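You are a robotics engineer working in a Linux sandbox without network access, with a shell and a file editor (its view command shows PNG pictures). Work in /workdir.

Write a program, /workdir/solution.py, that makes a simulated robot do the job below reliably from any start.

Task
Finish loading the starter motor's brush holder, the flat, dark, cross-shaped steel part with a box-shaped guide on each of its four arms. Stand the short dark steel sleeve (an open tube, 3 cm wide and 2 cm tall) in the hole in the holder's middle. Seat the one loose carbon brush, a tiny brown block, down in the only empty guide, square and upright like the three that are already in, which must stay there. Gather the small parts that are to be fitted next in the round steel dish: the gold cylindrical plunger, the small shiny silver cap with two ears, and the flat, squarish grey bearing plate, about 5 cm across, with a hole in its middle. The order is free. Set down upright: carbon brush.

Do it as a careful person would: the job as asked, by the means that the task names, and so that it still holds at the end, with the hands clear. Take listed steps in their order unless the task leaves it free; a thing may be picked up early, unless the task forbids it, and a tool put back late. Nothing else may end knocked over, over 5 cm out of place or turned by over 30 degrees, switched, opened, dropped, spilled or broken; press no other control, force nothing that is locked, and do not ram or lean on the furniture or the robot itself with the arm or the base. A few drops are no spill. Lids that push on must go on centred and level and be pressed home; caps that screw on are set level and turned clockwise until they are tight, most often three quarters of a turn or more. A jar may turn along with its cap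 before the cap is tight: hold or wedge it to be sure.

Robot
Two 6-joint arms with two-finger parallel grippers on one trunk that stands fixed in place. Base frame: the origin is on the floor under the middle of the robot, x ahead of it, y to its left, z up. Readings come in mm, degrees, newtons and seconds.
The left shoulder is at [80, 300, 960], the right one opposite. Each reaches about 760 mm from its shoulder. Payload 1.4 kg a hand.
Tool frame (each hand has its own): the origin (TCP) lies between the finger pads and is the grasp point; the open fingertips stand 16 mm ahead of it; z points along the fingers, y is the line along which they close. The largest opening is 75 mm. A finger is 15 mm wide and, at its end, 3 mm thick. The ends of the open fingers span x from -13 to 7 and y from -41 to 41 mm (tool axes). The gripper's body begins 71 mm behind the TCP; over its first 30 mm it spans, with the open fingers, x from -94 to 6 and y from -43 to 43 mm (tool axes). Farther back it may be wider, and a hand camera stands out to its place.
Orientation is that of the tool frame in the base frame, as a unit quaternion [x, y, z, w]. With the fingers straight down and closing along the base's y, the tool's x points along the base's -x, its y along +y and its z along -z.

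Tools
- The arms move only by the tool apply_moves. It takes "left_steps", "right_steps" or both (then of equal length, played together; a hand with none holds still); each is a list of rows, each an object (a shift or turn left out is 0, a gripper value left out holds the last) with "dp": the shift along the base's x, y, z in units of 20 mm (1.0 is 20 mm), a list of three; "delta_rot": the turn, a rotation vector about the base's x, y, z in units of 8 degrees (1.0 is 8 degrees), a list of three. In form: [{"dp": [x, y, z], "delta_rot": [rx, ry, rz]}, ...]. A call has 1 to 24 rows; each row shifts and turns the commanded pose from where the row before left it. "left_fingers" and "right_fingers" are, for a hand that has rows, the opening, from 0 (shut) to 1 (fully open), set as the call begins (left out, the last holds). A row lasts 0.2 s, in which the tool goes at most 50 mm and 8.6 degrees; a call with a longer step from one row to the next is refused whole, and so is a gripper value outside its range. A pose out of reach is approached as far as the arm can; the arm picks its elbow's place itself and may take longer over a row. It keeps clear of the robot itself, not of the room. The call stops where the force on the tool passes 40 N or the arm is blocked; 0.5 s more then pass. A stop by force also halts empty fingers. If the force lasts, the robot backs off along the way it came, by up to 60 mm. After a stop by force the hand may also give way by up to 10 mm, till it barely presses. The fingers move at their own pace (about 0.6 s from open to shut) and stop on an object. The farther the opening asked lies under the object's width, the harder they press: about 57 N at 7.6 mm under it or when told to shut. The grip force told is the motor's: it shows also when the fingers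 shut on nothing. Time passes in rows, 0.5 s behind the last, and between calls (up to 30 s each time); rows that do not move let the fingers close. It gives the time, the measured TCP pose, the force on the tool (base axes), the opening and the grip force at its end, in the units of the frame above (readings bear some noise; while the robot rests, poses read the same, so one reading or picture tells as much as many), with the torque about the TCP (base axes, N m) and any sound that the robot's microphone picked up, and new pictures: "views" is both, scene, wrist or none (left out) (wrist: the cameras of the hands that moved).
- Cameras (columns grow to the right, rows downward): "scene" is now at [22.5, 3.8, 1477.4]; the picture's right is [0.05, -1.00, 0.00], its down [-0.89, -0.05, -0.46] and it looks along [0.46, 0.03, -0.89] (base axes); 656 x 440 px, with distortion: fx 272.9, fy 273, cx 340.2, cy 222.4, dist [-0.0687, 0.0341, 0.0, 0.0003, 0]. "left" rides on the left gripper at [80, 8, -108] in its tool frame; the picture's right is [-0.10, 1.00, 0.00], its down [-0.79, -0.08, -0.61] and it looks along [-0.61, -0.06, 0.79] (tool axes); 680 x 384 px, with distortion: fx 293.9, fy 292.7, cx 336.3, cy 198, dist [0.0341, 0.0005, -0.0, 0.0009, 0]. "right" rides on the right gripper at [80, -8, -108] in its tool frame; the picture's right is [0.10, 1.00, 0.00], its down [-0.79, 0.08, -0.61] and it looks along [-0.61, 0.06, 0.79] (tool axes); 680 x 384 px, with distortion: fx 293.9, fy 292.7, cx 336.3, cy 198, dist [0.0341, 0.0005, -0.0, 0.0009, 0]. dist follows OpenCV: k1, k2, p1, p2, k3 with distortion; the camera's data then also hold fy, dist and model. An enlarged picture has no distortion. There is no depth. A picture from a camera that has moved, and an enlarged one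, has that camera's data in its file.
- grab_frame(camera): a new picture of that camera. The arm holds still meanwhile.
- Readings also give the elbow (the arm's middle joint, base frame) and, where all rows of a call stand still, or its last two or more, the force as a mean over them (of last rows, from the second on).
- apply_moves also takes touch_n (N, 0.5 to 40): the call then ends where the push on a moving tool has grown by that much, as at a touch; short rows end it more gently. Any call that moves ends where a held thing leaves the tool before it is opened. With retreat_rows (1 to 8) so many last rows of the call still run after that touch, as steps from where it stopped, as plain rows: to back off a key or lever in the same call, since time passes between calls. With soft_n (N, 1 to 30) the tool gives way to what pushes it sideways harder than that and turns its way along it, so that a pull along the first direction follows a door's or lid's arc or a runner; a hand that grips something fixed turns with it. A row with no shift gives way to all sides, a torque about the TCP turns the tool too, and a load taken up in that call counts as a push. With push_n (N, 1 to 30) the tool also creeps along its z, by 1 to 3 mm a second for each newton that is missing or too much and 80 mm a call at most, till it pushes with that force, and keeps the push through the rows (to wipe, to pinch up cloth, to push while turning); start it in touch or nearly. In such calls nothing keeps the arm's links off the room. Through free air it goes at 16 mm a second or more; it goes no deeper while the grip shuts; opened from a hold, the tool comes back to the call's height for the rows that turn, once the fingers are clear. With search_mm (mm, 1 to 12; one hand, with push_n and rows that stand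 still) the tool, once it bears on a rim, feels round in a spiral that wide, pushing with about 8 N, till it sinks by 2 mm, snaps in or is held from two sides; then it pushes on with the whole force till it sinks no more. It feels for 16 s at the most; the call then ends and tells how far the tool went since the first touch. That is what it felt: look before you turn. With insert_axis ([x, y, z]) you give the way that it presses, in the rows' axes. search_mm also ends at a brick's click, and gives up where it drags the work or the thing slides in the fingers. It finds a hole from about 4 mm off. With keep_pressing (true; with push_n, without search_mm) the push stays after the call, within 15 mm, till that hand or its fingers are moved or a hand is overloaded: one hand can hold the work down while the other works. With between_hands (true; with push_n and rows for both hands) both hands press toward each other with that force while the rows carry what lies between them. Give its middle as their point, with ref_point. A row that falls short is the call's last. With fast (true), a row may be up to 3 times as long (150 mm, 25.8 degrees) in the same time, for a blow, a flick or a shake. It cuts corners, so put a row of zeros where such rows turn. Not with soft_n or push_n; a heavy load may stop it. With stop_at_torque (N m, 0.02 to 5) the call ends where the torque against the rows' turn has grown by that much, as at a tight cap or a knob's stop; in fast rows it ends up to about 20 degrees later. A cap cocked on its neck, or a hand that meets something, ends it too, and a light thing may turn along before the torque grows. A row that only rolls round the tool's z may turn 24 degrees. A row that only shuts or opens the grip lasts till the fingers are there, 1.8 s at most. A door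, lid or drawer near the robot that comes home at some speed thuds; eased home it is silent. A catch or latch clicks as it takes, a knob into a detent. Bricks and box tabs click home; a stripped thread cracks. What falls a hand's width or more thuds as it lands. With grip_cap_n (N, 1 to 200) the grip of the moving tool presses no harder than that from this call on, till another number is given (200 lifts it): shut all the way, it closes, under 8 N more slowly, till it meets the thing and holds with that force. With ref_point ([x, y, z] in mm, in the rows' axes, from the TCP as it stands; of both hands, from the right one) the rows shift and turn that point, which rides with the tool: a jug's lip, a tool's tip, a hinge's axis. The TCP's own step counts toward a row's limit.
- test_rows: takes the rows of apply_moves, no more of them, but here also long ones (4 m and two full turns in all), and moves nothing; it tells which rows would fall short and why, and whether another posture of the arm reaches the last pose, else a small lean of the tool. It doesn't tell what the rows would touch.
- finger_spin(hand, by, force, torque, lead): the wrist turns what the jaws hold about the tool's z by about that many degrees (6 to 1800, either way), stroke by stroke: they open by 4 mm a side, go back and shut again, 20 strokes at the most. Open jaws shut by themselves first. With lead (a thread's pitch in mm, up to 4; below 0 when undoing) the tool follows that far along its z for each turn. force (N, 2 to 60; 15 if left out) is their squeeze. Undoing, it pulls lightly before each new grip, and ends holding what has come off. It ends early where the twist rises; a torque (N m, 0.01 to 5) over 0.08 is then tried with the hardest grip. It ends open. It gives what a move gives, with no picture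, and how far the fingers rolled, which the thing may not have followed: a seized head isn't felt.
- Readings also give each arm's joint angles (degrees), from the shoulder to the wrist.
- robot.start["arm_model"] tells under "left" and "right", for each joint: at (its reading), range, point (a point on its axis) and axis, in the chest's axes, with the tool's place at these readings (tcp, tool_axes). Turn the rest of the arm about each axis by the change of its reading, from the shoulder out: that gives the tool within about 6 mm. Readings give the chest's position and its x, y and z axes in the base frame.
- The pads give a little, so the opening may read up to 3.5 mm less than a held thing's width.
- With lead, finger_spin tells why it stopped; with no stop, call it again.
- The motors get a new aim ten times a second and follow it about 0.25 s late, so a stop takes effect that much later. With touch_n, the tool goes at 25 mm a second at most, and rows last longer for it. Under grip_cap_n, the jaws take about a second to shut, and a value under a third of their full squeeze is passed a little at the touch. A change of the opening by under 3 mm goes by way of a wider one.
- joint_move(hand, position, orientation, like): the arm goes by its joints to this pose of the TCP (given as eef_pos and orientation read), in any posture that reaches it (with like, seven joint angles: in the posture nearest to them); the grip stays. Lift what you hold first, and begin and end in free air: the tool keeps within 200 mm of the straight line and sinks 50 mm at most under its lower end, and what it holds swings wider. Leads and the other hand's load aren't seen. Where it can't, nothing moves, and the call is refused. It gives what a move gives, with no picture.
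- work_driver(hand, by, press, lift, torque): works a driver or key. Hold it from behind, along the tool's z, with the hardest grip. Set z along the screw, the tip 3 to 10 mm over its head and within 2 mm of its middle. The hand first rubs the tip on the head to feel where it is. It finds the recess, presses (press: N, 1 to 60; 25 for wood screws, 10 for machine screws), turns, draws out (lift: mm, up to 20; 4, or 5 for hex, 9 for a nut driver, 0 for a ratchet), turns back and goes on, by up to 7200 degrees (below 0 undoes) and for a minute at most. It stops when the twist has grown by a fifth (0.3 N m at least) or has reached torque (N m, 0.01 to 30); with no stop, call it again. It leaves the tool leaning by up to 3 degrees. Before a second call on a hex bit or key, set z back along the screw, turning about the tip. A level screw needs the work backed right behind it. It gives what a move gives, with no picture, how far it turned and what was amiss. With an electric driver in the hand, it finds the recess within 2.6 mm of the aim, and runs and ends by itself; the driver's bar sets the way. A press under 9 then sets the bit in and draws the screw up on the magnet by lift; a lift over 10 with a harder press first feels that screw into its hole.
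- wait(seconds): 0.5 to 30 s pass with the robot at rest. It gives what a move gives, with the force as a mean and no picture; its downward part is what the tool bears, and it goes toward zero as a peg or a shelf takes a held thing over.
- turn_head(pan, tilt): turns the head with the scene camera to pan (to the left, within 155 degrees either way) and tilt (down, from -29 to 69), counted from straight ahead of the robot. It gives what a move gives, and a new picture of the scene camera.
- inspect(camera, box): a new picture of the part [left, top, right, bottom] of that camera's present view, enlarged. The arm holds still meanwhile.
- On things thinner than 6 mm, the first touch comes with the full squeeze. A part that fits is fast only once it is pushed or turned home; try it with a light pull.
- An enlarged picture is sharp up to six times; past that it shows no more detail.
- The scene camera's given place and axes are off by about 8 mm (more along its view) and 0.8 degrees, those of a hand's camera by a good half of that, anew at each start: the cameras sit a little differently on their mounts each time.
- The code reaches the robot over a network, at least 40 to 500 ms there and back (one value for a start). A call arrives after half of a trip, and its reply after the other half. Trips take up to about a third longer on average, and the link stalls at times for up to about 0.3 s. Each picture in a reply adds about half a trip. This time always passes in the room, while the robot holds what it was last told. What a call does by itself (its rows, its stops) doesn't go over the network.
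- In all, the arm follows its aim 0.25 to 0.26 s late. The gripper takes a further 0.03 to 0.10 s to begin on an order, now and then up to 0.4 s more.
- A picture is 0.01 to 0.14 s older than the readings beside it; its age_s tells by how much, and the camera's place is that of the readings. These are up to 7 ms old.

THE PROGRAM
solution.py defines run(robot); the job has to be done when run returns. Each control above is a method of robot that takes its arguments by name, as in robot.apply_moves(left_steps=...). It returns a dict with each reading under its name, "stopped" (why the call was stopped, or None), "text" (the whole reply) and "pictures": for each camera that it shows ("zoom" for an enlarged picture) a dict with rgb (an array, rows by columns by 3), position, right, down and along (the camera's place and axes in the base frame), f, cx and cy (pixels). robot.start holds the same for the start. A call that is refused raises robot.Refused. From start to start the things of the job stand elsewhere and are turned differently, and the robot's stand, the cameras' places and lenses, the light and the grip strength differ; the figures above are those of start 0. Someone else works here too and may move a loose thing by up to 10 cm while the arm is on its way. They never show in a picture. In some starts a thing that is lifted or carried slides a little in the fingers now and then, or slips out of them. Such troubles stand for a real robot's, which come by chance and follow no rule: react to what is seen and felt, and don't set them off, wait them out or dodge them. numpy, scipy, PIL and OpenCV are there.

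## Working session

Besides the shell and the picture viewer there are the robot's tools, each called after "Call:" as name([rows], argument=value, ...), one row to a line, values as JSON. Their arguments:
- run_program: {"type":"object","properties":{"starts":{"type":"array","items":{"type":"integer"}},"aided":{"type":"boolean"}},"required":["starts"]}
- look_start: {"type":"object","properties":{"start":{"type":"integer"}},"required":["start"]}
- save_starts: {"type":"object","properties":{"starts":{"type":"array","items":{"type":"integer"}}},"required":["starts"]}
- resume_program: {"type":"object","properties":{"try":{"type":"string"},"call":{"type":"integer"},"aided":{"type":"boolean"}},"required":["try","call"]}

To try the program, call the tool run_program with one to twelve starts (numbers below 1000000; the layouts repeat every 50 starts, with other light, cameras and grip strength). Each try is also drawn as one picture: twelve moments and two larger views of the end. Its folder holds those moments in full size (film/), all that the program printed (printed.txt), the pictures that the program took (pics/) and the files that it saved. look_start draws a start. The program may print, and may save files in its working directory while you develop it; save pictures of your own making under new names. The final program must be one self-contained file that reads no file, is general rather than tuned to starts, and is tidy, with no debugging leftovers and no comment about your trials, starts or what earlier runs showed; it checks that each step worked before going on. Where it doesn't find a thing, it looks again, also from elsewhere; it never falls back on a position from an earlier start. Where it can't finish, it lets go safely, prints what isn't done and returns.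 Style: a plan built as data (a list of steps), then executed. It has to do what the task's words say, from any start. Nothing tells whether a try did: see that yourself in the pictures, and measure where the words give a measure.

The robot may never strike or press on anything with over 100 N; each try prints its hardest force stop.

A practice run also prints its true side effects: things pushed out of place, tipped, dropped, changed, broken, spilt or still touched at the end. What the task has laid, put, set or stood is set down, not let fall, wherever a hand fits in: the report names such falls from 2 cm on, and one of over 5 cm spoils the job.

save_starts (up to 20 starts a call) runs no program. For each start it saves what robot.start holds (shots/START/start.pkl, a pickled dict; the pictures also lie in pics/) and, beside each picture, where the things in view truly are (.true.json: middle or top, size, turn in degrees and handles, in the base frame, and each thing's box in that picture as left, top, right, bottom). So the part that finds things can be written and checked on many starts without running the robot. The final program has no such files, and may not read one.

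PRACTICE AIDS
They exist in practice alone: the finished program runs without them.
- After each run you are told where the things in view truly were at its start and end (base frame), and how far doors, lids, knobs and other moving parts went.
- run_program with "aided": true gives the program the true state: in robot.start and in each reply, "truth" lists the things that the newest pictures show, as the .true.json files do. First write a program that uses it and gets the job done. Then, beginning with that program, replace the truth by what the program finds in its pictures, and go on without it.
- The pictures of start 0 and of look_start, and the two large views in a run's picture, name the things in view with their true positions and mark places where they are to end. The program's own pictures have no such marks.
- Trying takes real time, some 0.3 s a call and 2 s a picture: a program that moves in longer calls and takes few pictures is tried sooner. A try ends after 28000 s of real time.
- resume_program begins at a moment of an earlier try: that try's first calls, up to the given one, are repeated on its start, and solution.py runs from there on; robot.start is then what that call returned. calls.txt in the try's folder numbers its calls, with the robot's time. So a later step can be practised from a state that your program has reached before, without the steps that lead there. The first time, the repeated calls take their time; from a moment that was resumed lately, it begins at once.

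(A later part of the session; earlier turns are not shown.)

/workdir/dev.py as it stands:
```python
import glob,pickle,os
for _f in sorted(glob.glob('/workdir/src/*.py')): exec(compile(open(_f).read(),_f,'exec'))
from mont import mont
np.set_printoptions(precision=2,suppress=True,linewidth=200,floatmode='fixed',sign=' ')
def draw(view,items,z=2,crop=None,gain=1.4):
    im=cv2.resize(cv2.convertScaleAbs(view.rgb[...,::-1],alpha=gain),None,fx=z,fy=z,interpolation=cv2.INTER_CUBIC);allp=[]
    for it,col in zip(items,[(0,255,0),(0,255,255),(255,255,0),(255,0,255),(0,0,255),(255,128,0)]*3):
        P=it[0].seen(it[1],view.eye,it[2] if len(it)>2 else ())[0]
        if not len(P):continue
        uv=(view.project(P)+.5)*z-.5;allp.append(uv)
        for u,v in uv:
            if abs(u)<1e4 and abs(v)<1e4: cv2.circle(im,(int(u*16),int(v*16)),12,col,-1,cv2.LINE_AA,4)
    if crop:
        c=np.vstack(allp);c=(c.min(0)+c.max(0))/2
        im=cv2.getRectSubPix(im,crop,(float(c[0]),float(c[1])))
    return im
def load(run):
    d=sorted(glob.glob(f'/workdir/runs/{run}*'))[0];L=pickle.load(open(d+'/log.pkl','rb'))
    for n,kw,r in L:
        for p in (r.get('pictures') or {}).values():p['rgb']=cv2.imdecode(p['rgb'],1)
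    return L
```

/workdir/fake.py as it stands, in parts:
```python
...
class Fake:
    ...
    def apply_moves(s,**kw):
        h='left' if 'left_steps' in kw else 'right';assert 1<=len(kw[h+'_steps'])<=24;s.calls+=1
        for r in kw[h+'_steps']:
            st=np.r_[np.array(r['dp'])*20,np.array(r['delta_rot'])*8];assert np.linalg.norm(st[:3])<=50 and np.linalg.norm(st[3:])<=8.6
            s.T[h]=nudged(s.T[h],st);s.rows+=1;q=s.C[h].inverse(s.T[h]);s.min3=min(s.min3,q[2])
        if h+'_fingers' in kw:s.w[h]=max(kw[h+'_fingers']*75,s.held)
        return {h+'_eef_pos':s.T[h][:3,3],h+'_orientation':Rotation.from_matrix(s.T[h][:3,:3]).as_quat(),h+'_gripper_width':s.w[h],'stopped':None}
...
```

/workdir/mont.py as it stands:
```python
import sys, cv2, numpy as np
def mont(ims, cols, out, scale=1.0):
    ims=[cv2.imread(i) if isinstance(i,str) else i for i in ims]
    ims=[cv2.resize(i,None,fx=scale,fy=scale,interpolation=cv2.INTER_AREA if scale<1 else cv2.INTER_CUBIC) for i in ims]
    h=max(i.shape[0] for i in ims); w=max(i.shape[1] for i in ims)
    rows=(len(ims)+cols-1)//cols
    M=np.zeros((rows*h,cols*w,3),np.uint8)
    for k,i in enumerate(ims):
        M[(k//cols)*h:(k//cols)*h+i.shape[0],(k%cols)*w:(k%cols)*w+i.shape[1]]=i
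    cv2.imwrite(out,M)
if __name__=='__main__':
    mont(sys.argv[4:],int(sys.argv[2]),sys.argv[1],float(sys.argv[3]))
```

```bash
cd /workdir && for s in 4 7 8 9 10 11 12 13 14 15 16 17; do echo "== $s: $(grep ' load ' runs/014_start$s/notes.txt | sed -E 's/ *([0-9]+) +load ([a-z ]+) ([0-9.]+) [0-9]+ \[ *([-0-9.]+) +([-0-9.]+) +([-0-9.]+) +([-0-9.]+) +([-0-9.]+) +([-0-9.]+)\].*/\1 \2 \3 \4 \6 \8/' | awk '{n=NF; s=$(n-3); dx=$(n-2); dz=$(n-1); ry=$n; if (s<0.3 || dx>1.3 || dx<-1.3 || dz>0.8||dz<-0.8|| ry>2.5||ry<-2.5) printf "%s:%s(%s,%.1f,%.1f,%.0f) ", $1, substr($(n-4),1,4), s,dx,dz,ry}')"; done
python - <<'EOF'
from dev import *
L=load('014_start13')
for n in (39,40,54,55,57): print(n,L[n][0],{k:v for k,v in L[n][1].items() if 'steps' not in k},len(L[n][1].get('left_steps',[])),L[n][2]['text'][:600].replace('\n',' | '),'\n')
EOF
```

```text
== 4: 154:slee(0.51,1.3,0.8,0) 
== 7: 61:cap(0.58,-0.9,1.1,0) 
== 8: 62:cap(0.61,-1.6,1.7,-0) 
== 9: 32:plat(0.62,-1.6,1.2,-1) 68:cap(0.67,-0.6,0.9,1) 
== 10: 
== 11: 102:brus(0.74,-1.4,-0.8,-0) 
== 12: 61:cap(0.41,0.9,-0.9,0) 83:plun(0.37,1.6,-0.1,-0) 
== 13: 
== 14: 103:plun(0.57,-2.1,0.4,-1) 
== 15: 64:cap(0.31,-1.5,0.9,0) 
== 16: 
== 17: 293:slee(0.24,2.2,-1.1,-0) 297:slee(0.23,2.5,-1.1,0) 305:slee(0.26,0.1,0.1,0) 
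39 apply_moves {'views': 'none', 'grip_cap_n': 20, 'left_fingers': 0.5066666666666667} 6 clock: 101.8 | left_eef_pos: [457.9, 378.3, 819.1] | left_orientation: [0.082, 0.979, -0.003, 0.189] | left_contact_force: [2.2, -0.5, 3.5] | left_mean force: [0.08, 0.18, 3.63] | left_ft_torque: [-0.05, 0.1, -0.02] | left_gripper_width: 42.4 | left_grip_force: 16.0 | left_joint angles: [-11.6, 28.1, 0.0, 107.6, 23.4, 83.7, -20.0] | left_elbow: [201.1, 330.5, 1193.9] | right_eef_pos: [249.4, -481.4, 1003.9] | right_orientation: [0.001, 0.996, -0.004, 0.092] | right_contact_force: [0.4, 0.2, -0.2] | right_mean force: [0.75, -0.16, -0.28] | right_ft_torque: [-0.01, 0.01, -0.05] | right_gripper_width: 74.8 | right_grip_force: 0 

40 apply_moves {'views': 'none'} 6 clock: 104.3 | left_eef_pos: [460.3, 379.5, 842.6] | left_orientation: [0.081, 0.978, 0.001, 0.192] | left_contact_force: [0.3, 0.1, 0.6] | left_ft_torque: [-0.01, 0.04, -0.04] | left_gripper_width: 39.4 | left_grip_force: 0.0 | left_joint angles: [-11.6, 25.8, 0.0, 105.3, 27.6, 84.0, -20.0] | left_elbow: [192.4, 325.6, 1199.0] | right_eef_pos: [249.5, -481.4, 1003.8] | right_orientation: [0.001, 0.996, -0.004, 0.092] | right_contact_force: [0.3, -0.1, -0.8] | right_ft_torque: [-0.01, 0.0, 0.0] | right_gripper_width: 74.8 | right_grip_force: 0.1 | right_joint angles: [-41.6, -2.3, 0.0, 100.4, 73.7, 83.5, -41.0] | right_elbow 

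54 apply_moves {'views': 'none', 'grip_cap_n': 20, 'left_fingers': 0.5066666666666667} 6 clock: 137.6 | left_eef_pos: [460.6, 378.3, 818.9] | left_orientation: [0.086, 0.979, -0.004, 0.187] | left_contact_force: [-1.3, 1.5, 2.9] | left_mean force: [-2.26, -0.02, 3.05] | left_ft_torque: [-0.11, 0.05, -0.07] | left_gripper_width: 42.5 | left_grip_force: 16.1 | left_joint angles: [-11.6, 28.8, 0.0, 106.6, 23.9, 83.5, -20.4] | left_elbow: [205.9, 329.5, 1190.5] | right_eef_pos: [249.5, -481.4, 1003.9] | right_orientation: [0.001, 0.996, -0.004, 0.092] | right_contact_force: [0.0, 0.9, 0.3] | right_mean force: [-0.02, 0.03, -0.06] | right_ft_torque: [0.0, 0.02, -0.02] | right_gripper_width: 74.8 | right_grip_force: 0 

55 apply_moves {'views': 'none'} 6 clock: 139.4 | left_eef_pos: [462.0, 378.6, 842.3] | left_orientation: [0.086, 0.978, -0.003, 0.189] | left_contact_force: [0.3, 1.2, -2.7] | left_ft_torque: [0.0, -0.03, 0.0] | left_gripper_width: 43.0 | left_grip_force: 0.0 | left_joint angles: [-11.5, 26.5, 0.0, 104.2, 28.5, 83.7, -20.4] | left_elbow: [196.0, 329.0, 1196.0] | right_eef_pos: [249.5, -481.4, 1003.9] | right_orientation: [0.001, 0.996, -0.004, 0.092] | right_contact_force: [-0.4, 0.6, -0.1] | right_ft_torque: [-0.01, 0.0, 0.0] | right_gripper_width: 74.8 | right_grip_force: 0.1 | right_joint angles: [-41.6, -2.3, 0.0, 100.4, 73.7, 83.5, -41.0] | right_elbow: 

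57 apply_moves {'views': 'none'} 16 clock: 140.6 | left_eef_pos: [463.4, 378.9, 843.7] | left_orientation: [0.085, 0.979, -0.002, 0.188] | left_contact_force: [4.2, -0.4, 0.9] | left_ft_torque: [-0.04, 0.1, 0.06] | left_gripper_width: 39.3 | left_grip_force: 0.1 | left_joint angles: [-11.4, 26.6, 0.0, 103.6, 29.0, 83.8, -20.2] | left_elbow: [196.0, 329.0, 1196.0] | right_eef_pos: [249.4, -481.5, 1003.9] | right_orientation: [0.001, 0.996, -0.004, 0.092] | right_contact_force: [-0.6, -0.2, 0.3] | right_ft_torque: [0.02, 0.04, -0.01] | right_gripper_width: 74.8 | right_grip_force: 0.0 | right_joint angles: [-41.7, -2.3, 0.0, 100.4, 73.7, 83.5, -41.0] | right_elb 
```

View /workdir/runs/014_start17/film.png

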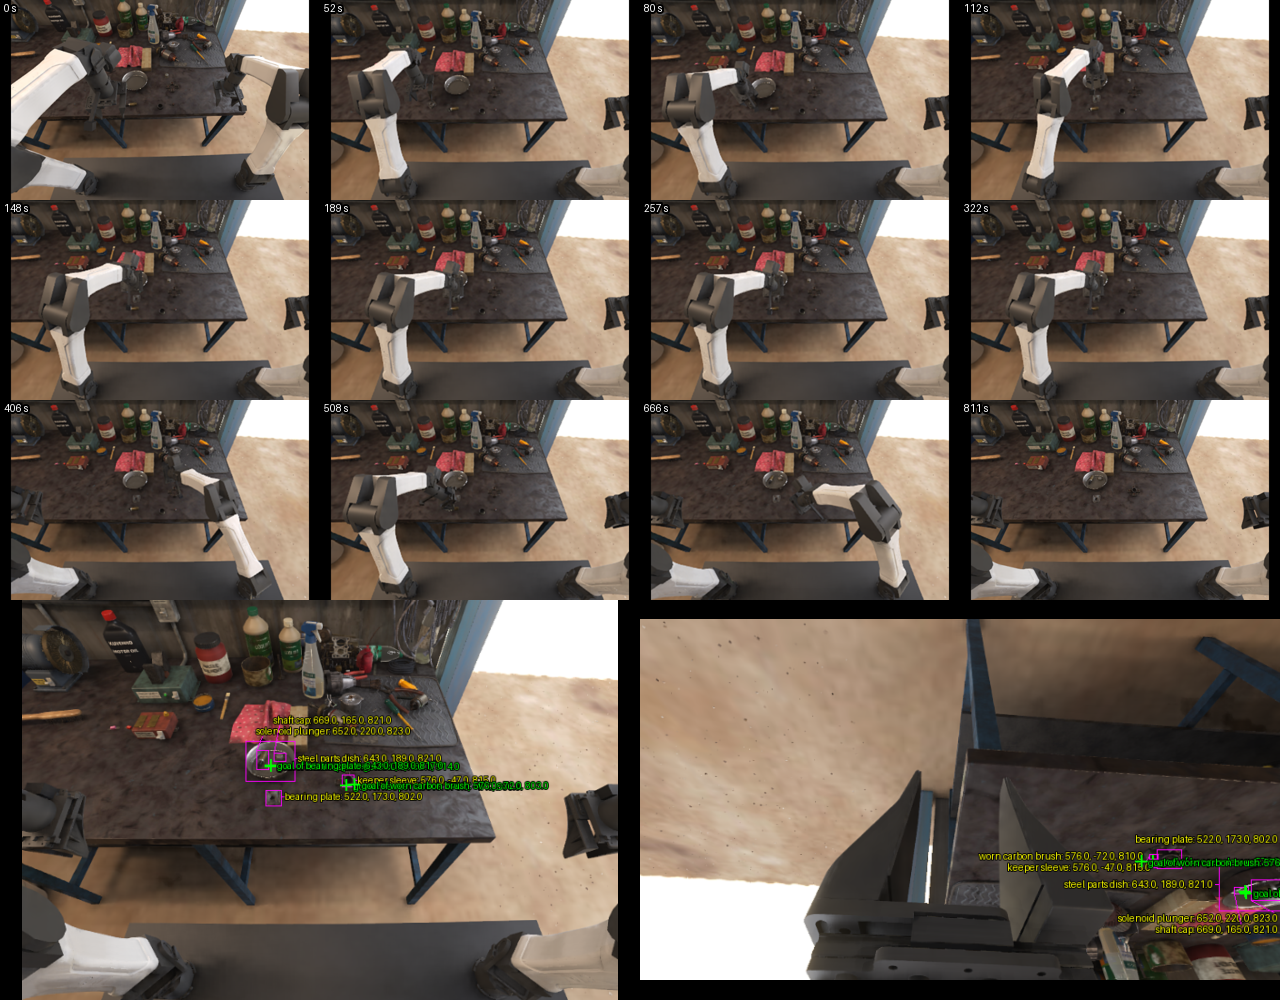

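```bash
cd /workdir && cat > t18.py <<'EOF'
import pickle,sys,glob,numpy as np
for d in sys.argv[1:]:
    L=pickle.load(open(f'runs/{d}/log.pkl','rb'));held={'left':None,'right':None};out=[]
    for i,(n,kw,r) in enumerate(L):
        for h in held:
            if h+'_fingers' in kw:
                held[h]=(r[h+'_gripper_width'],r[h+'_grip_force']) if r[h+'_grip_force']>3 else None
                if held[h]: out.append(f"[{i}:{held[h][0]}/{held[h][1]:.0f}N]")
            elif held[h] and h+'_grip_force' in r:
                w,f=r[h+'_gripper_width'],r[h+'_grip_force']
                if abs(w-held[h][0])>0.35 or abs(f-held[h][1])>3:
                    out.append(f"{i}:{w}/{f:.0f}{'!' if r['stopped'] else ''}");held[h]=(w,f) if not r['stopped'] else None
    print(d[4:],*out)
EOF
python t18.py $(ls runs | grep 014); grep -v follow runs/014_start17/notes.txt | sed -n '/^ 34/,/^ 54/p' | cut -c1-170;  grep follow runs/014_start17/notes.txt | sed -n '/^ 35/,/^ 54/p' | cut -c1-170
```

```text
start10 [29:49.2/19N] [67:20.8/18N] [87:17.8/20N] [110:10.8/23N] [141:29.4/19N]
start11 [28:49.2/19N] 29:48.8/20 [49:20.8/18N] [69:17.6/20N] [100:11.0/24N] 120:10.6/23 [143:29.6/21N] 146:29.2/19
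start12 [29:42.4/17N] [54:21.0/16N] [76:18.5/17N] 79:17.9/16 [107:10.7/26N] [135:29.6/16N]
start13 [39:42.4/16N] 40:39.4/0! [54:42.5/16N] 55:43.0/0 57:39.3/0! [71:42.2/17N] 74:39.5/0! [95:20.8/16N] [115:18.4/17N] [146:11.0/26N]
start14 [29:48.8/16N] 32:45.7/0! [47:48.5/16N] 55:48.9/16 [77:21.0/16N] [101:17.8/16N] [123:10.8/17N] [163:29.9/16N]
start15 [29:42.4/16N] [62:20.6/16N]
start16 [46:49.3/16N] 49:48.8/17 50:48.8/0!
start17 [32:42.3/16N] 36:42.6/0! [154:19.9/15N] [176:20.7/17N] [196:18.2/16N] [220:10.9/26N] [253:29.3/17N]
start4 [28:42.1/20N] [48:21.2/19N] 51:20.8/19 [69:18.1/19N] [114:10.8/24N] 115:10.9/19 [146:30.0/20N] 149:29.4/20 168:25.7/0!
start7 [29:42.4/17N] [59:21.0/17N] [81:18.2/17N] [103:10.7/25N] [124:10.9/27N] [152:29.8/17N]
start8 [29:42.2/16N] [60:21.3/17N] [83:20.9/17N] [103:18.1/16N] [125:10.5/27N] [145:10.9/26N] [211:29.7/17N] [234:29.6/16N]
start9 [30:48.7/16N] [61:20.9/17N] [83:18.0/16N] [106:10.8/24N] [137:29.5/17N]
 34   load bearing plate 0.53 523 [-1.18  0.04  0.74  0.02  0.12 -0.02] 42.3 | true-est [ 7.58  3.53 -0.47  0.09]
 36 STOPPED stopped in row 15 (left hand): the held thing left the tool; the commanded pose is now the measured one
 36 SETBACK lay the bearing plate in the dish stopped in row 15 (left hand): the held thing left the tool; the commanded pose is now the measured one
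 40 spot bearing plate 0.24 [ 510.65  173.35  800.00] 103 | true-est [11.35 -0.35 -5.00 78.81]
 48 spot bearing plate 0.26 [ 516.24  169.12  800.00] 5 | true-est [  5.76   3.88  -5.00 177.40]
 49 spot dish 0.58 [ 636.31  186.40  800.01] 0 | true-est [   6.69    2.60   -0.01 -129.97]
 49 route bearing plate 1.89 left lean 30 closing 95 dish [-24.00 -16.00  13.00]
 53   bearings l [-0.55 -0.65  0.33  0.32 -0.00 -0.03] [ 131.00  212.00    6.00]
 54   sight bearing plate 0.22 555 [ 0.54 -0.05  0.08 -0.00  0.00  1.06] | true-est [  5.22   3.93  -5.09 176.34]
 35   follow l 14 miss [-0.11  0.24 -0.64  0.88 -0.38  0.02] [ 1  1 -1  1 -1 -1] [-1.42  0.29  0.48]
 38   follow l 6 miss [  nan -0.38  0.52 -0.62   nan   nan] [ 0  1 -1  1  0  0] [ 1.22 -0.21  1.25]
 39   follow l 24 miss [ 0.27 -0.77  0.35 -0.39  0.44  0.20] [-1 -1 -1  1 -1 -1] [-0.18 -0.26  1.90]
 51   follow l 22 miss [-0.21  0.71 -0.60  0.06 -0.78 -0.05] [ 1  1 -1 -1  1  1] [ 1.62 -1.01 -2.72]
 52   follow l 18 miss [-0.05 -0.42  0.97 -0.24 -0.25  0.12] [ 1  1  1 -1  1  1] [-3.78  0.79 -1.62]
 56   follow l 30 miss [ 0.28  0.07  0.01 -0.17 -0.02  0.12] [-1  1 -1  1 -1 -1] [ 1.52 -0.62 -0.33]
 59   follow l 22 miss [ 0.05 -0.09 -0.32  0.47  0.22 -0.24] [ 1  1 -1 -1  1  1] [ 0.26  0.38  1.93]
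 60   follow l 18 miss [ 0.07  0.09  0.38 -0.32  0.13  0.40] [ 1  1  1 -1  1  1] [-1.14 -0.12 -2.27]
 64   follow l 30 miss [-0.36  0.56 -0.88  0.43 -0.40 -0.34] [-1  1 -1  1 -1 -1] [ 1.12  1.94  1.33]
 67   follow l 22 miss [ 0.25 -0.07 -0.27 -0.10  0.23  0.20] [ 1  1 -1 -1  1  1] [ 1.64 -2.20  2.18]
 68   follow l 20 miss [ 0.11 -0.03  0.70  0.17 -0.08  0.25] [ 1  1  1 -1  1  1] [-4.85  0.20 -3.72]
 72   follow l 30 miss [-0.02  0.60 -0.89  0.28 -0.37  0.01] [-1  1 -1  1 -1 -1] [ 2.71  0.99  1.17]
 75   follow l 22 miss [ 0.20 -0.13 -0.22  0.58  0.45  0.15] [ 1  1 -1 -1  1  1] [-0.84 -0.21  1.58]
 76   follow l 18 miss [ 0.31  0.11  0.22 -0.34  0.05  0.09] [ 1  1  1 -1  1  1] [-0.84 -2.31 -1.62]
 80   follow l 30 miss [-0.03  0.32 -0.49  0.04 -0.02  0.31] [-1  1 -1  1 -1 -1] [ 1.43  1.12  0.78]
 83   follow l 22 miss [ 0.23  0.09 -0.16  0.11  0.07  0.14] [ 1  1 -1 -1  1  1] [-0.20 -1.84 -0.04]
 84   follow l 20 miss [-0.24 -0.16  0.51 -0.27 -0.18 -0.26] [ 1  1  1 -1  1  1] [-1.10  2.06 -1.14]
 88   follow l 30 miss [ 0.18  0.35 -0.45  0.04  0.10  0.40] [-1  1 -1  1 -1 -1] [ 1.77  0.52  0.48]
 91   follow l 6 miss [  nan -0.02  0.08  0.03   nan   nan] [ 0  1 -1  1  0  0] [-0.43 -0.03 -0.27]
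 95   follow l 22 miss [ 0.17 -0.28  0.67 -0.71  0.05 -0.24] [ 1  1 -1 -1  1  1] [-0.82 -0.83 -0.35]
 96   follow l 18 miss [ 0.04  0.08  0.01  0.20  0.03  0.05] [ 1  1  1 -1  1  1] [-1.02  0.07 -0.95]
100   follow l 30 miss [ 0.15  0.32 -0.38  0.11  0.05  0.37] [-1  1 -1  1 -1 -1] [ 1.31  0.14  0.29]
103   follow l 22 miss [ 0.21 -0.08 -0.06  0.21  0.04  0.03] [ 1  1 -1 -1  1  1] [-0.75 -1.45  0.71]
104   follow l 18 miss [-0.11 -0.42  0.68 -0.46  0.05  0.04] [ 1  1  1 -1  1  1] [-0.95  1.35  0.31]
108   follow l 30 miss [ 0.15  0.19  0.02 -0.11 -0.13 -0.05] [-1  1 -1  1 -1 -1] [ 1.11 -0.42 -0.94]
111   follow l 22 miss [ 0.19  0.17 -0.75  0.56  0.48  0.38] [ 1  1 -1 -1  1  1] [ 1.64 -0.97  2.05]
112   follow l 18 miss [-0.08 -0.06  0.43  0.14 -0.30 -0.23] [ 1  1  1 -1  1  1] [-2.86  0.93 -2.04]
116   follow l 30 miss [-0.09  0.53 -1.10  0.63 -0.60  0.11] [-1  1 -1  1 -1 -1] [ 2.36  0.17  2.41]
119   follow l 22 miss [ 0.26  0.40 -0.58  0.72  0.44 -0.04] [ 1  1 -1 -1  1  1] [-0.59 -0.69 -0.95]
120   follow l 18 miss [ 0.22 -0.43  0.89 -0.62  0.05  0.42] [ 1  1  1 -1  1  1] [-2.19 -1.39 -0.45]
124   follow l 30 miss [ 0.07  0.79 -0.60 -0.12 -0.11  0.20] [-1  1 -1  1 -1 -1] [ 3.02  1.58 -0.87]
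127   follow l 22 miss [ 0.29 -0.53  0.29  0.14  0.62  0.25] [ 1  1 -1 -1  1  1] [-1.29 -0.41  2.66]
128   follow l 18 miss [ 0.08  0.23  0.12  0.18 -0.24 -0.16] [ 1  1  1 -1  1  1] [-2.19 -0.61 -2.74]
132   follow l 30 miss [-0.13  0.49 -0.78  0.13 -0.19  0.16] [-1  1 -1  1 -1 -1] [ 2.10  1.75  1.24]
135   follow l 6 miss [  nan  0.30 -0.14  0.16   nan   nan] [ 0  1 -1  1  0  0] [ 0.96 -0.74 -0.78]
138   follow r 18 miss [-0.13  1.15 -0.94  0.50 -0.30 -0.01] [ 1  1 -1  1  1  1] [ 0.64 -0.10 -4.20]
144   follow r 12 miss [ 0.15  0.04 -0.19  0.07  0.47 -0.16] [ 1  1 -1  1  1  1] [ 0.34 -0.20  0.18]
147   follow r 20 miss [-0.05 -0.40 -0.15  0.68 -0.42  0.17] [ 1  1 -1 -1 -1 -1] [-1.16  0.30  3.80]
148   follow r 20 miss [ 0.17  0.01  0.86 -0.56  0.51  0.14] [ 1  1  1 -1  1  1] [-1.56 -0.10 -4.60]
151   follow r 22 miss [-0.07  0.50 -1.25  0.96 -0.15 -0.11] [ 1  1  1 -1  1  1] [ 0.67 -0.21  0.54]
152   follow r 18 miss [ 0.09 -0.45  0.81 -0.63  0.05  0.17] [ 1  1  1 -1  1  1] [-0.53  0.89  1.04]
155   follow r 6 miss [  nan  1.08 -1.56  0.64   nan   nan] [ 0 -1 -1  1  0  0] [ 1.30  0.99 -2.90]
157   follow r 14 miss [-0.19 -0.14  0.70 -0.21 -0.37  0.20] [ 1 -1  1 -1 -1 -1] [-1.93 -2.13 -2.34]
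158   follow r 18 miss [ 0.15 -0.43  0.17  0.09  0.20 -0.04] [ 1  1  1 -1  1  1] [-0.63  0.67  2.87]
161   follow r 14 miss [ 0.04 -0.23  0.19 -0.37  0.08  0.15] [ 1  1  1 -1  1  1] [ 0.53  0.65  1.91]
163   follow r 6 miss [  nan  0.20 -0.28 -0.47   nan   nan] [ 0 -1 -1  1  0  0] [ 2.11  1.50  0.89]
166   follow r 36 miss [-0.27  0.56 -0.77  0.61  0.02 -0.36] [-1  1 -1  1  1 -1] [-0.18 -1.76  1.02]
169   follow l 26 miss [ 0.25 -0.22  0.56 -0.60  0.18  0.17] [ 1  1 -1 -1 -1  1] [-1.33 -1.43 -0.07]
170   follow l 20 miss [-0.00  0.07  0.06 -0.18 -0.09 -0.06] [ 1  1  1 -1  1  1] [ 0.07 -0.23 -0.67]
173   follow l 20 miss [ 0.10  0.09 -0.16  0.22  0.39 -0.00] [ 1  1  1 -1  1  1] [ 0.03  0.22 -0.23]
174   follow l 16 miss [ 0.12  0.00 -0.08  0.10 -0.11  0.21] [ 1  1  1 -1  1  1] [-0.62 -1.50  0.20]
177   follow l 6 miss [  nan -0.24 -0.15 -0.09   nan   nan] [ 0 -1 -1  1  0  0] [ 1.74 -0.15  3.25]
179   follow l 12 miss [-0.12 -0.44  1.16 -0.83 -0.23 -0.30] [-1  1 -1  1 -1 -1] [-0.98  1.06 -1.23]
180   follow l 18 miss [ 0.22  0.55 -0.69  0.78  0.33  0.36] [ 1  1  1 -1  1  1] [-1.18 -1.44 -2.93]
184   follow l 18 miss [-0.07 -0.41  0.11 -0.25 -0.17 -0.09] [ 1  1  1 -1  1  1] [ 1.35  0.07  4.08]
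186   follow l 6 miss [  nan  0.06 -0.18 -0.35   nan   nan] [ 0 -1 -1  1  0  0] [ 1.92 -0.26  1.38]
189   follow l 20 miss [-0.17 -0.39  0.04  0.91  0.09 -0.31] [-1 -1  1  1 -1 -1] [-2.50  1.89  1.79]
190   follow l 18 miss [ 0.06  0.45 -0.44  0.08 -0.18  0.11] [ 1  1  1 -1  1  1] [ 1.10 -1.11 -0.91]
193   follow l 18 miss [ 0.06 -0.09  0.49 -0.28 -0.09  0.17] [ 1  1  1 -1  1  1] [-1.96 -0.41 -1.34]
194   follow l 14 miss [ 0.20 -0.00  0.13 -0.35 -0.02  0.07] [ 1  1  1 -1  1  1] [ 0.12 -1.52 -0.29]
197   follow l 6 miss [  nan  0.34 -0.67  0.61   nan   nan] [ 0 -1 -1  1  0  0] [ 1.23  0.62  0.26]
199   follow l 18 miss [ 0.06  0.82 -1.44  1.71  0.68 -0.63] [-1  1 -1  1  1  1] [-1.67  2.05 -2.57]
200   follow l 20 miss [ 0.15 -0.05  0.79 -0.41 -0.01  0.15] [ 1  1  1 -1  1  1] [-1.77 -1.45 -3.67]
204   follow l 18 miss [ 0.10 -0.07 -0.33  0.22  0.34  0.28] [ 1  1  1 -1  1  1] [ 0.81 -0.36  2.31]
206   follow l 6 miss [  nan  0.38 -1.39 -0.34   nan   nan] [ 0 -1 -1  1  0  0] [ 6.36 -0.88  5.78]
209   follow l 32 miss [-0.18 -1.02 -0.58  0.51 -0.13 -0.29] [-1 -1 -1  1 -1 -1] [-0.86  0.10  7.01]
212   follow r 30 miss [ 0.02  0.00 -0.52 -0.08 -0.52 -0.00] [ 1  1 -1 -1  1 -1] [ 1.19  3.24  1.14]
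213   follow r 20 miss [ 0.16 -0.18  0.47  0.54  0.06  0.23] [ 1  1  1 -1  1  1] [-3.30 -2.16 -0.86]
216   follow r 18 miss [ 0.04  0.27  0.10 -0.20 -0.10 -0.27] [ 1  1  1 -1  1  1] [-0.53  0.23 -2.51]
217   follow r 16 miss [ 0.01 -0.24  0.90 -0.93  0.05 -0.06] [ 1  1  1 -1  1  1] [-1.02 -1.16 -1.34]
218   follow r 18 miss [-0.11  0.19 -0.58  0.66 -0.08  0.22] [ 1  1  1 -1  1  1] [ 0.78 -0.26  0.46]
221   follow r 6 miss [  nan  0.17 -0.55 -0.05   nan   nan] [ 0 -1 -1  1  0  0] [ 1.79  2.19  1.25]
224   follow r 46 miss [-0.36  0.80 -0.10  0.59  0.14 -0.49] [-1  1  1 -1 -1  1] [-2.07 -3.96 -7.20]
225   follow r 20 miss [ 0.21 -1.03  0.45 -0.39 -0.06  0.46] [ 1  1  1 -1  1  1] [ 1.13  2.24  7.50]
229   follow r 16 miss [-0.05  0.14 -0.32  0.08 -0.42 -0.06] [ 1  1  1 -1  1  1] [ 0.57  0.43  1.22]
233   follow r 18 miss [-0.01 -0.38  0.62 -0.06  0.10  0.17] [ 1  1  1 -1  1  1] [-1.05 -0.52  0.32]
234   follow r 18 miss [ 0.08 -0.26  0.88 -0.49  0.16  0.02] [ 1  1  1 -1  1  1] [-1.35  0.18 -1.98]
235   follow r 20 miss [ 0.13 -0.18  0.34 -0.25  0.19  0.14] [ 1  1  1 -1  1  1] [-0.35  0.78 -0.28]
236   follow r 20 miss [ 0.15 -0.32  0.50 -0.48  0.22  0.22] [ 1  1  1 -1  1  1] [ 0.05  0.98  0.22]
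237   follow r 18 miss [ 0.06 -0.32  0.66 -0.50 -0.05  0.02] [ 1  1  1 -1  1  1] [-0.42  0.58  0.13]
242   follow r 6 miss [  nan  0.25 -0.41  0.28   nan   nan] [ 0 -1 -1  1  0  0] [-0.22  0.68 -1.19]
246   follow r 28 miss [-0.14  0.06 -0.28  0.36 -0.41 -0.37] [ 1 -1  1 -1  1 -1] [ 0.19 -0.26  0.63]
247   follow r 18 miss [ 0.18 -0.18  0.09  0.27  0.27  0.10] [ 1  1  1 -1  1  1] [-1.51 -0.16  0.63]
250   follow r 16 miss [-0.05  0.37 -0.46  0.28 -0.02  0.04] [ 1  1  1 -1  1  1] [ 0.71  0.22 -0.95]
251   follow r 14 miss [-0.03 -0.41  0.84 -0.84 -0.40 -0.19] [ 1  1  1 -1  1  1] [-0.93  0.17  0.01]
254   follow r 6 miss [  nan  0.41 -0.36  0.06   nan   nan] [ 0 -1 -1  1  0  0] [ 1.45 -0.15 -1.46]
256   follow r 12 miss [-0.14  0.17 -0.71  0.81  0.27 -0.07] [-1  1 -1  1 -1 -1] [ 0.50 -2.23  1.34]
257   follow r 20 miss [ 0.11 -0.35  1.53 -1.18 -0.11  0.04] [ 1  1  1 -1  1  1] [-1.70  0.77 -3.76]
261   follow r 20 miss [-0.04  0.21 -0.63  0.95 -0.27 -0.05] [ 1  1  1 -1  1  1] [-1.50 -0.25  0.52]
265   follow r 20 miss [ 0.13  0.05  0.45 -0.44  0.26  0.22] [ 1  1  1 -1  1  1] [-0.68  0.49 -2.53]
266   follow r 20 miss [-0.04  0.14 -0.27 -0.00  0.20  0.09] [ 1  1  1 -1  1  1] [ 1.22 -0.41  0.17]
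267   follow r 18 miss [ 0.10 -0.03 -0.64  0.50 -0.01  0.11] [ 1  1  1 -1  1  1] [ 0.32  1.29  3.27]
268   follow r 20 miss [ 0.08  0.43 -0.48  0.14  0.21  0.07] [ 1  1  1 -1  1  1] [ 0.52  0.49 -1.63]
269   follow r 16 miss [-0.02 -0.39 -0.61 -0.54  0.22  0.09] [ 1  1  1 -1  1  1] [ 5.76  1.71  7.86]
273   follow r 20 miss [ 0.16  0.27 -1.19  0.97 -0.01  0.09] [ 1  1  1 -1  1  1] [-0.04  1.79  2.87]
277   follow r 20 miss [-0.08  0.05  1.24 -1.40 -0.12 -0.12] [ 1  1  1 -1  1  1] [ 0.19 -0.47 -5.72]
278   follow r 16 miss [ 0.07 -0.44  0.67 -0.47  0.30  0.05] [ 1  1  1 -1  1  1] [-0.15 -0.25  0.93]
282   follow r 22 miss [ 0.17 -0.25 -0.08  0.23  0.20 -0.04] [ 1  1  1 -1  1  1] [-0.52  0.92  2.53]
286   follow r 20 miss [-0.09  0.31 -0.23 -0.00 -0.00  0.06] [ 1  1  1 -1  1  1] [ 0.70 -0.62 -1.71]
287   follow r 18 miss [-0.08  0.49 -0.44  0.40  0.01  0.08] [ 1  1  1 -1  1  1] [-0.30 -0.92 -2.61]
288   follow r 18 miss [-0.09  0.24  0.18 -0.32 -0.06 -0.19] [ 1  1  1 -1  1  1] [ 0.40 -0.72 -2.91]
289   follow r 18 miss [ 0.15 -0.38  0.74 -0.81  0.13  0.38] [ 1  1  1 -1  1  1] [-0.00  1.48  0.39]
290   follow r 18 miss [ 0.01 -0.50  0.77 -0.78  0.02  0.00] [ 1  1  1 -1  1  1] [ 0.65  0.30  1.48]
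294   follow r 22 miss [-0.02 -0.13 -0.28  0.11  0.07  0.04] [ 1  1  1 -1  1  1] [ 1.13  0.14  2.67]
298   follow r 20 miss [ 0.04  0.21  0.27 -0.15  0.11 -0.11] [ 1  1  1 -1  1  1] [-0.93 -0.40 -3.33]
299   follow r 20 miss [ 0.06  0.21 -0.06 -0.21  0.06  0.17] [ 1  1  1 -1  1  1] [ 0.37  0.70 -1.43]
300   follow r 20 miss [-0.07 -0.01  0.47 -0.28 -0.00  0.04] [ 1  1  1 -1  1  1] [-0.63 -1.00 -2.23]
301   follow r 18 miss [ 0.03 -0.11  0.07 -0.01  0.01 -0.00] [ 1  1  1 -1  1  1] [-0.13  0.20  0.67]
302   follow r 16 miss [-0.02 -0.54  0.13 -0.80  0.13 -0.06] [ 1  1  1 -1  1  1] [ 3.83  1.03  5.36]
307   follow r 6 miss [  nan -0.79  1.25 -1.64   nan   nan] [ 0 -1 -1  1  0  0] [ 2.29  1.54  2.61]
309   follow r 36 miss [-0.13  0.28 -0.33  0.62  0.00  0.06] [-1 -1  1  1  1 -1] [-1.28  0.32  0.35]
```

```bash
cd /workdir
ls runs/014_start17/film; python - <<'EOF'
from dev import *
L=load('014_start17')
for n in range(33,41):
    r=L[n][2];print(n,L[n][0],r.get('clock'),r.get('left_eef_pos'),r.get('left_contact_force'),r.get('left_gripper_width'),[l for l in r['text'].split('\n') if 'sound' in l or 'heard' in l or 'thud' in l],[(t['name'][:12],t['centre']) for t in r.get('truth') or [] if t['name'] in('steel parts dish','bearing plate')])
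print(L[36][2].keys())
EOF
python mont.py v/a.png 2 1 $(ls runs/014_start17/film/* | sed -n '3,4p') runs/014_start17/o054* runs/014_start17/o034*
```

```text
00_0s.png
01_52s.png
02_80s.png
03_112s.png
04_148s.png
05_189s.png
06_257s.png
07_322s.png
08_406s.png
09_508s.png
10_666s.png
11_811s.png
33 apply_moves 104.2 [486.0, 311.0, 836.1] [-3.4, 0.1, -2.4] 42.3 [] [('bearing plat', [490.0, 313.0, 824.0]), ('steel parts ', [579.0, 252.0, 821.0])]
34 inspect None None None None [] [('bearing plat', [490.0, 313.0, 824.0]), ('steel parts ', [579.0, 252.0, 821.0])]
35 apply_moves 108.3 [568.8, 160.5, 873.2] [-12.7, 4.6, -2.3] 42.3 [] [('bearing plat', [571.0, 162.0, 860.0]), ('steel parts ', [643.0, 189.0, 821.0])]
36 apply_moves 112.0 [569.2, 161.0, 883.6] [-12.5, 4.5, -2.7] 42.6 [] [('bearing plat', [522.0, 173.0, 802.0]), ('steel parts ', [643.0, 189.0, 821.0])]
37 apply_moves 114.3 [569.7, 161.1, 884.0] [-2.9, 0.9, -1.0] 56.3 [] [('bearing plat', [522.0, 173.0, 802.0]), ('steel parts ', [643.0, 189.0, 821.0])]
38 apply_moves 116.3 [570.8, 160.9, 915.2] [-7.0, 2.3, -1.9] 56.3 [] [('bearing plat', [522.0, 173.0, 802.0]), ('steel parts ', [643.0, 189.0, 821.0])]
39 apply_moves 121.9 [256.9, 484.7, 1001.9] [0.0, -1.0, -3.4] 56.3 [] [('bearing plat', [522.0, 173.0, 802.0]), ('steel parts ', [643.0, 189.0, 821.0])]
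40 inspect None None None None [] [('bearing plat', [522.0, 173.0, 802.0]), ('steel parts ', [643.0, 189.0, 821.0])]
dict_keys(['stopped', 'text', 'clock', 'left_eef_pos', 'left_orientation', 'left_contact_force', 'left_ft_torque', 'left_gripper_width', 'left_grip_force', 'left_joint angles', 'left_elbow', 'right_eef_pos', 'right_orientation', 'right_contact_force', 'right_ft_torque', 'right_gripper_width', 'right_grip_force', 'right_joint angles', 'right_elbow', "left joints allow a turn about the tool's z of", 'chest position', 'chest axes', 'head pan, tilt', 'stopped in row 15 (left hand)', 'truth', 'pictures'])
```

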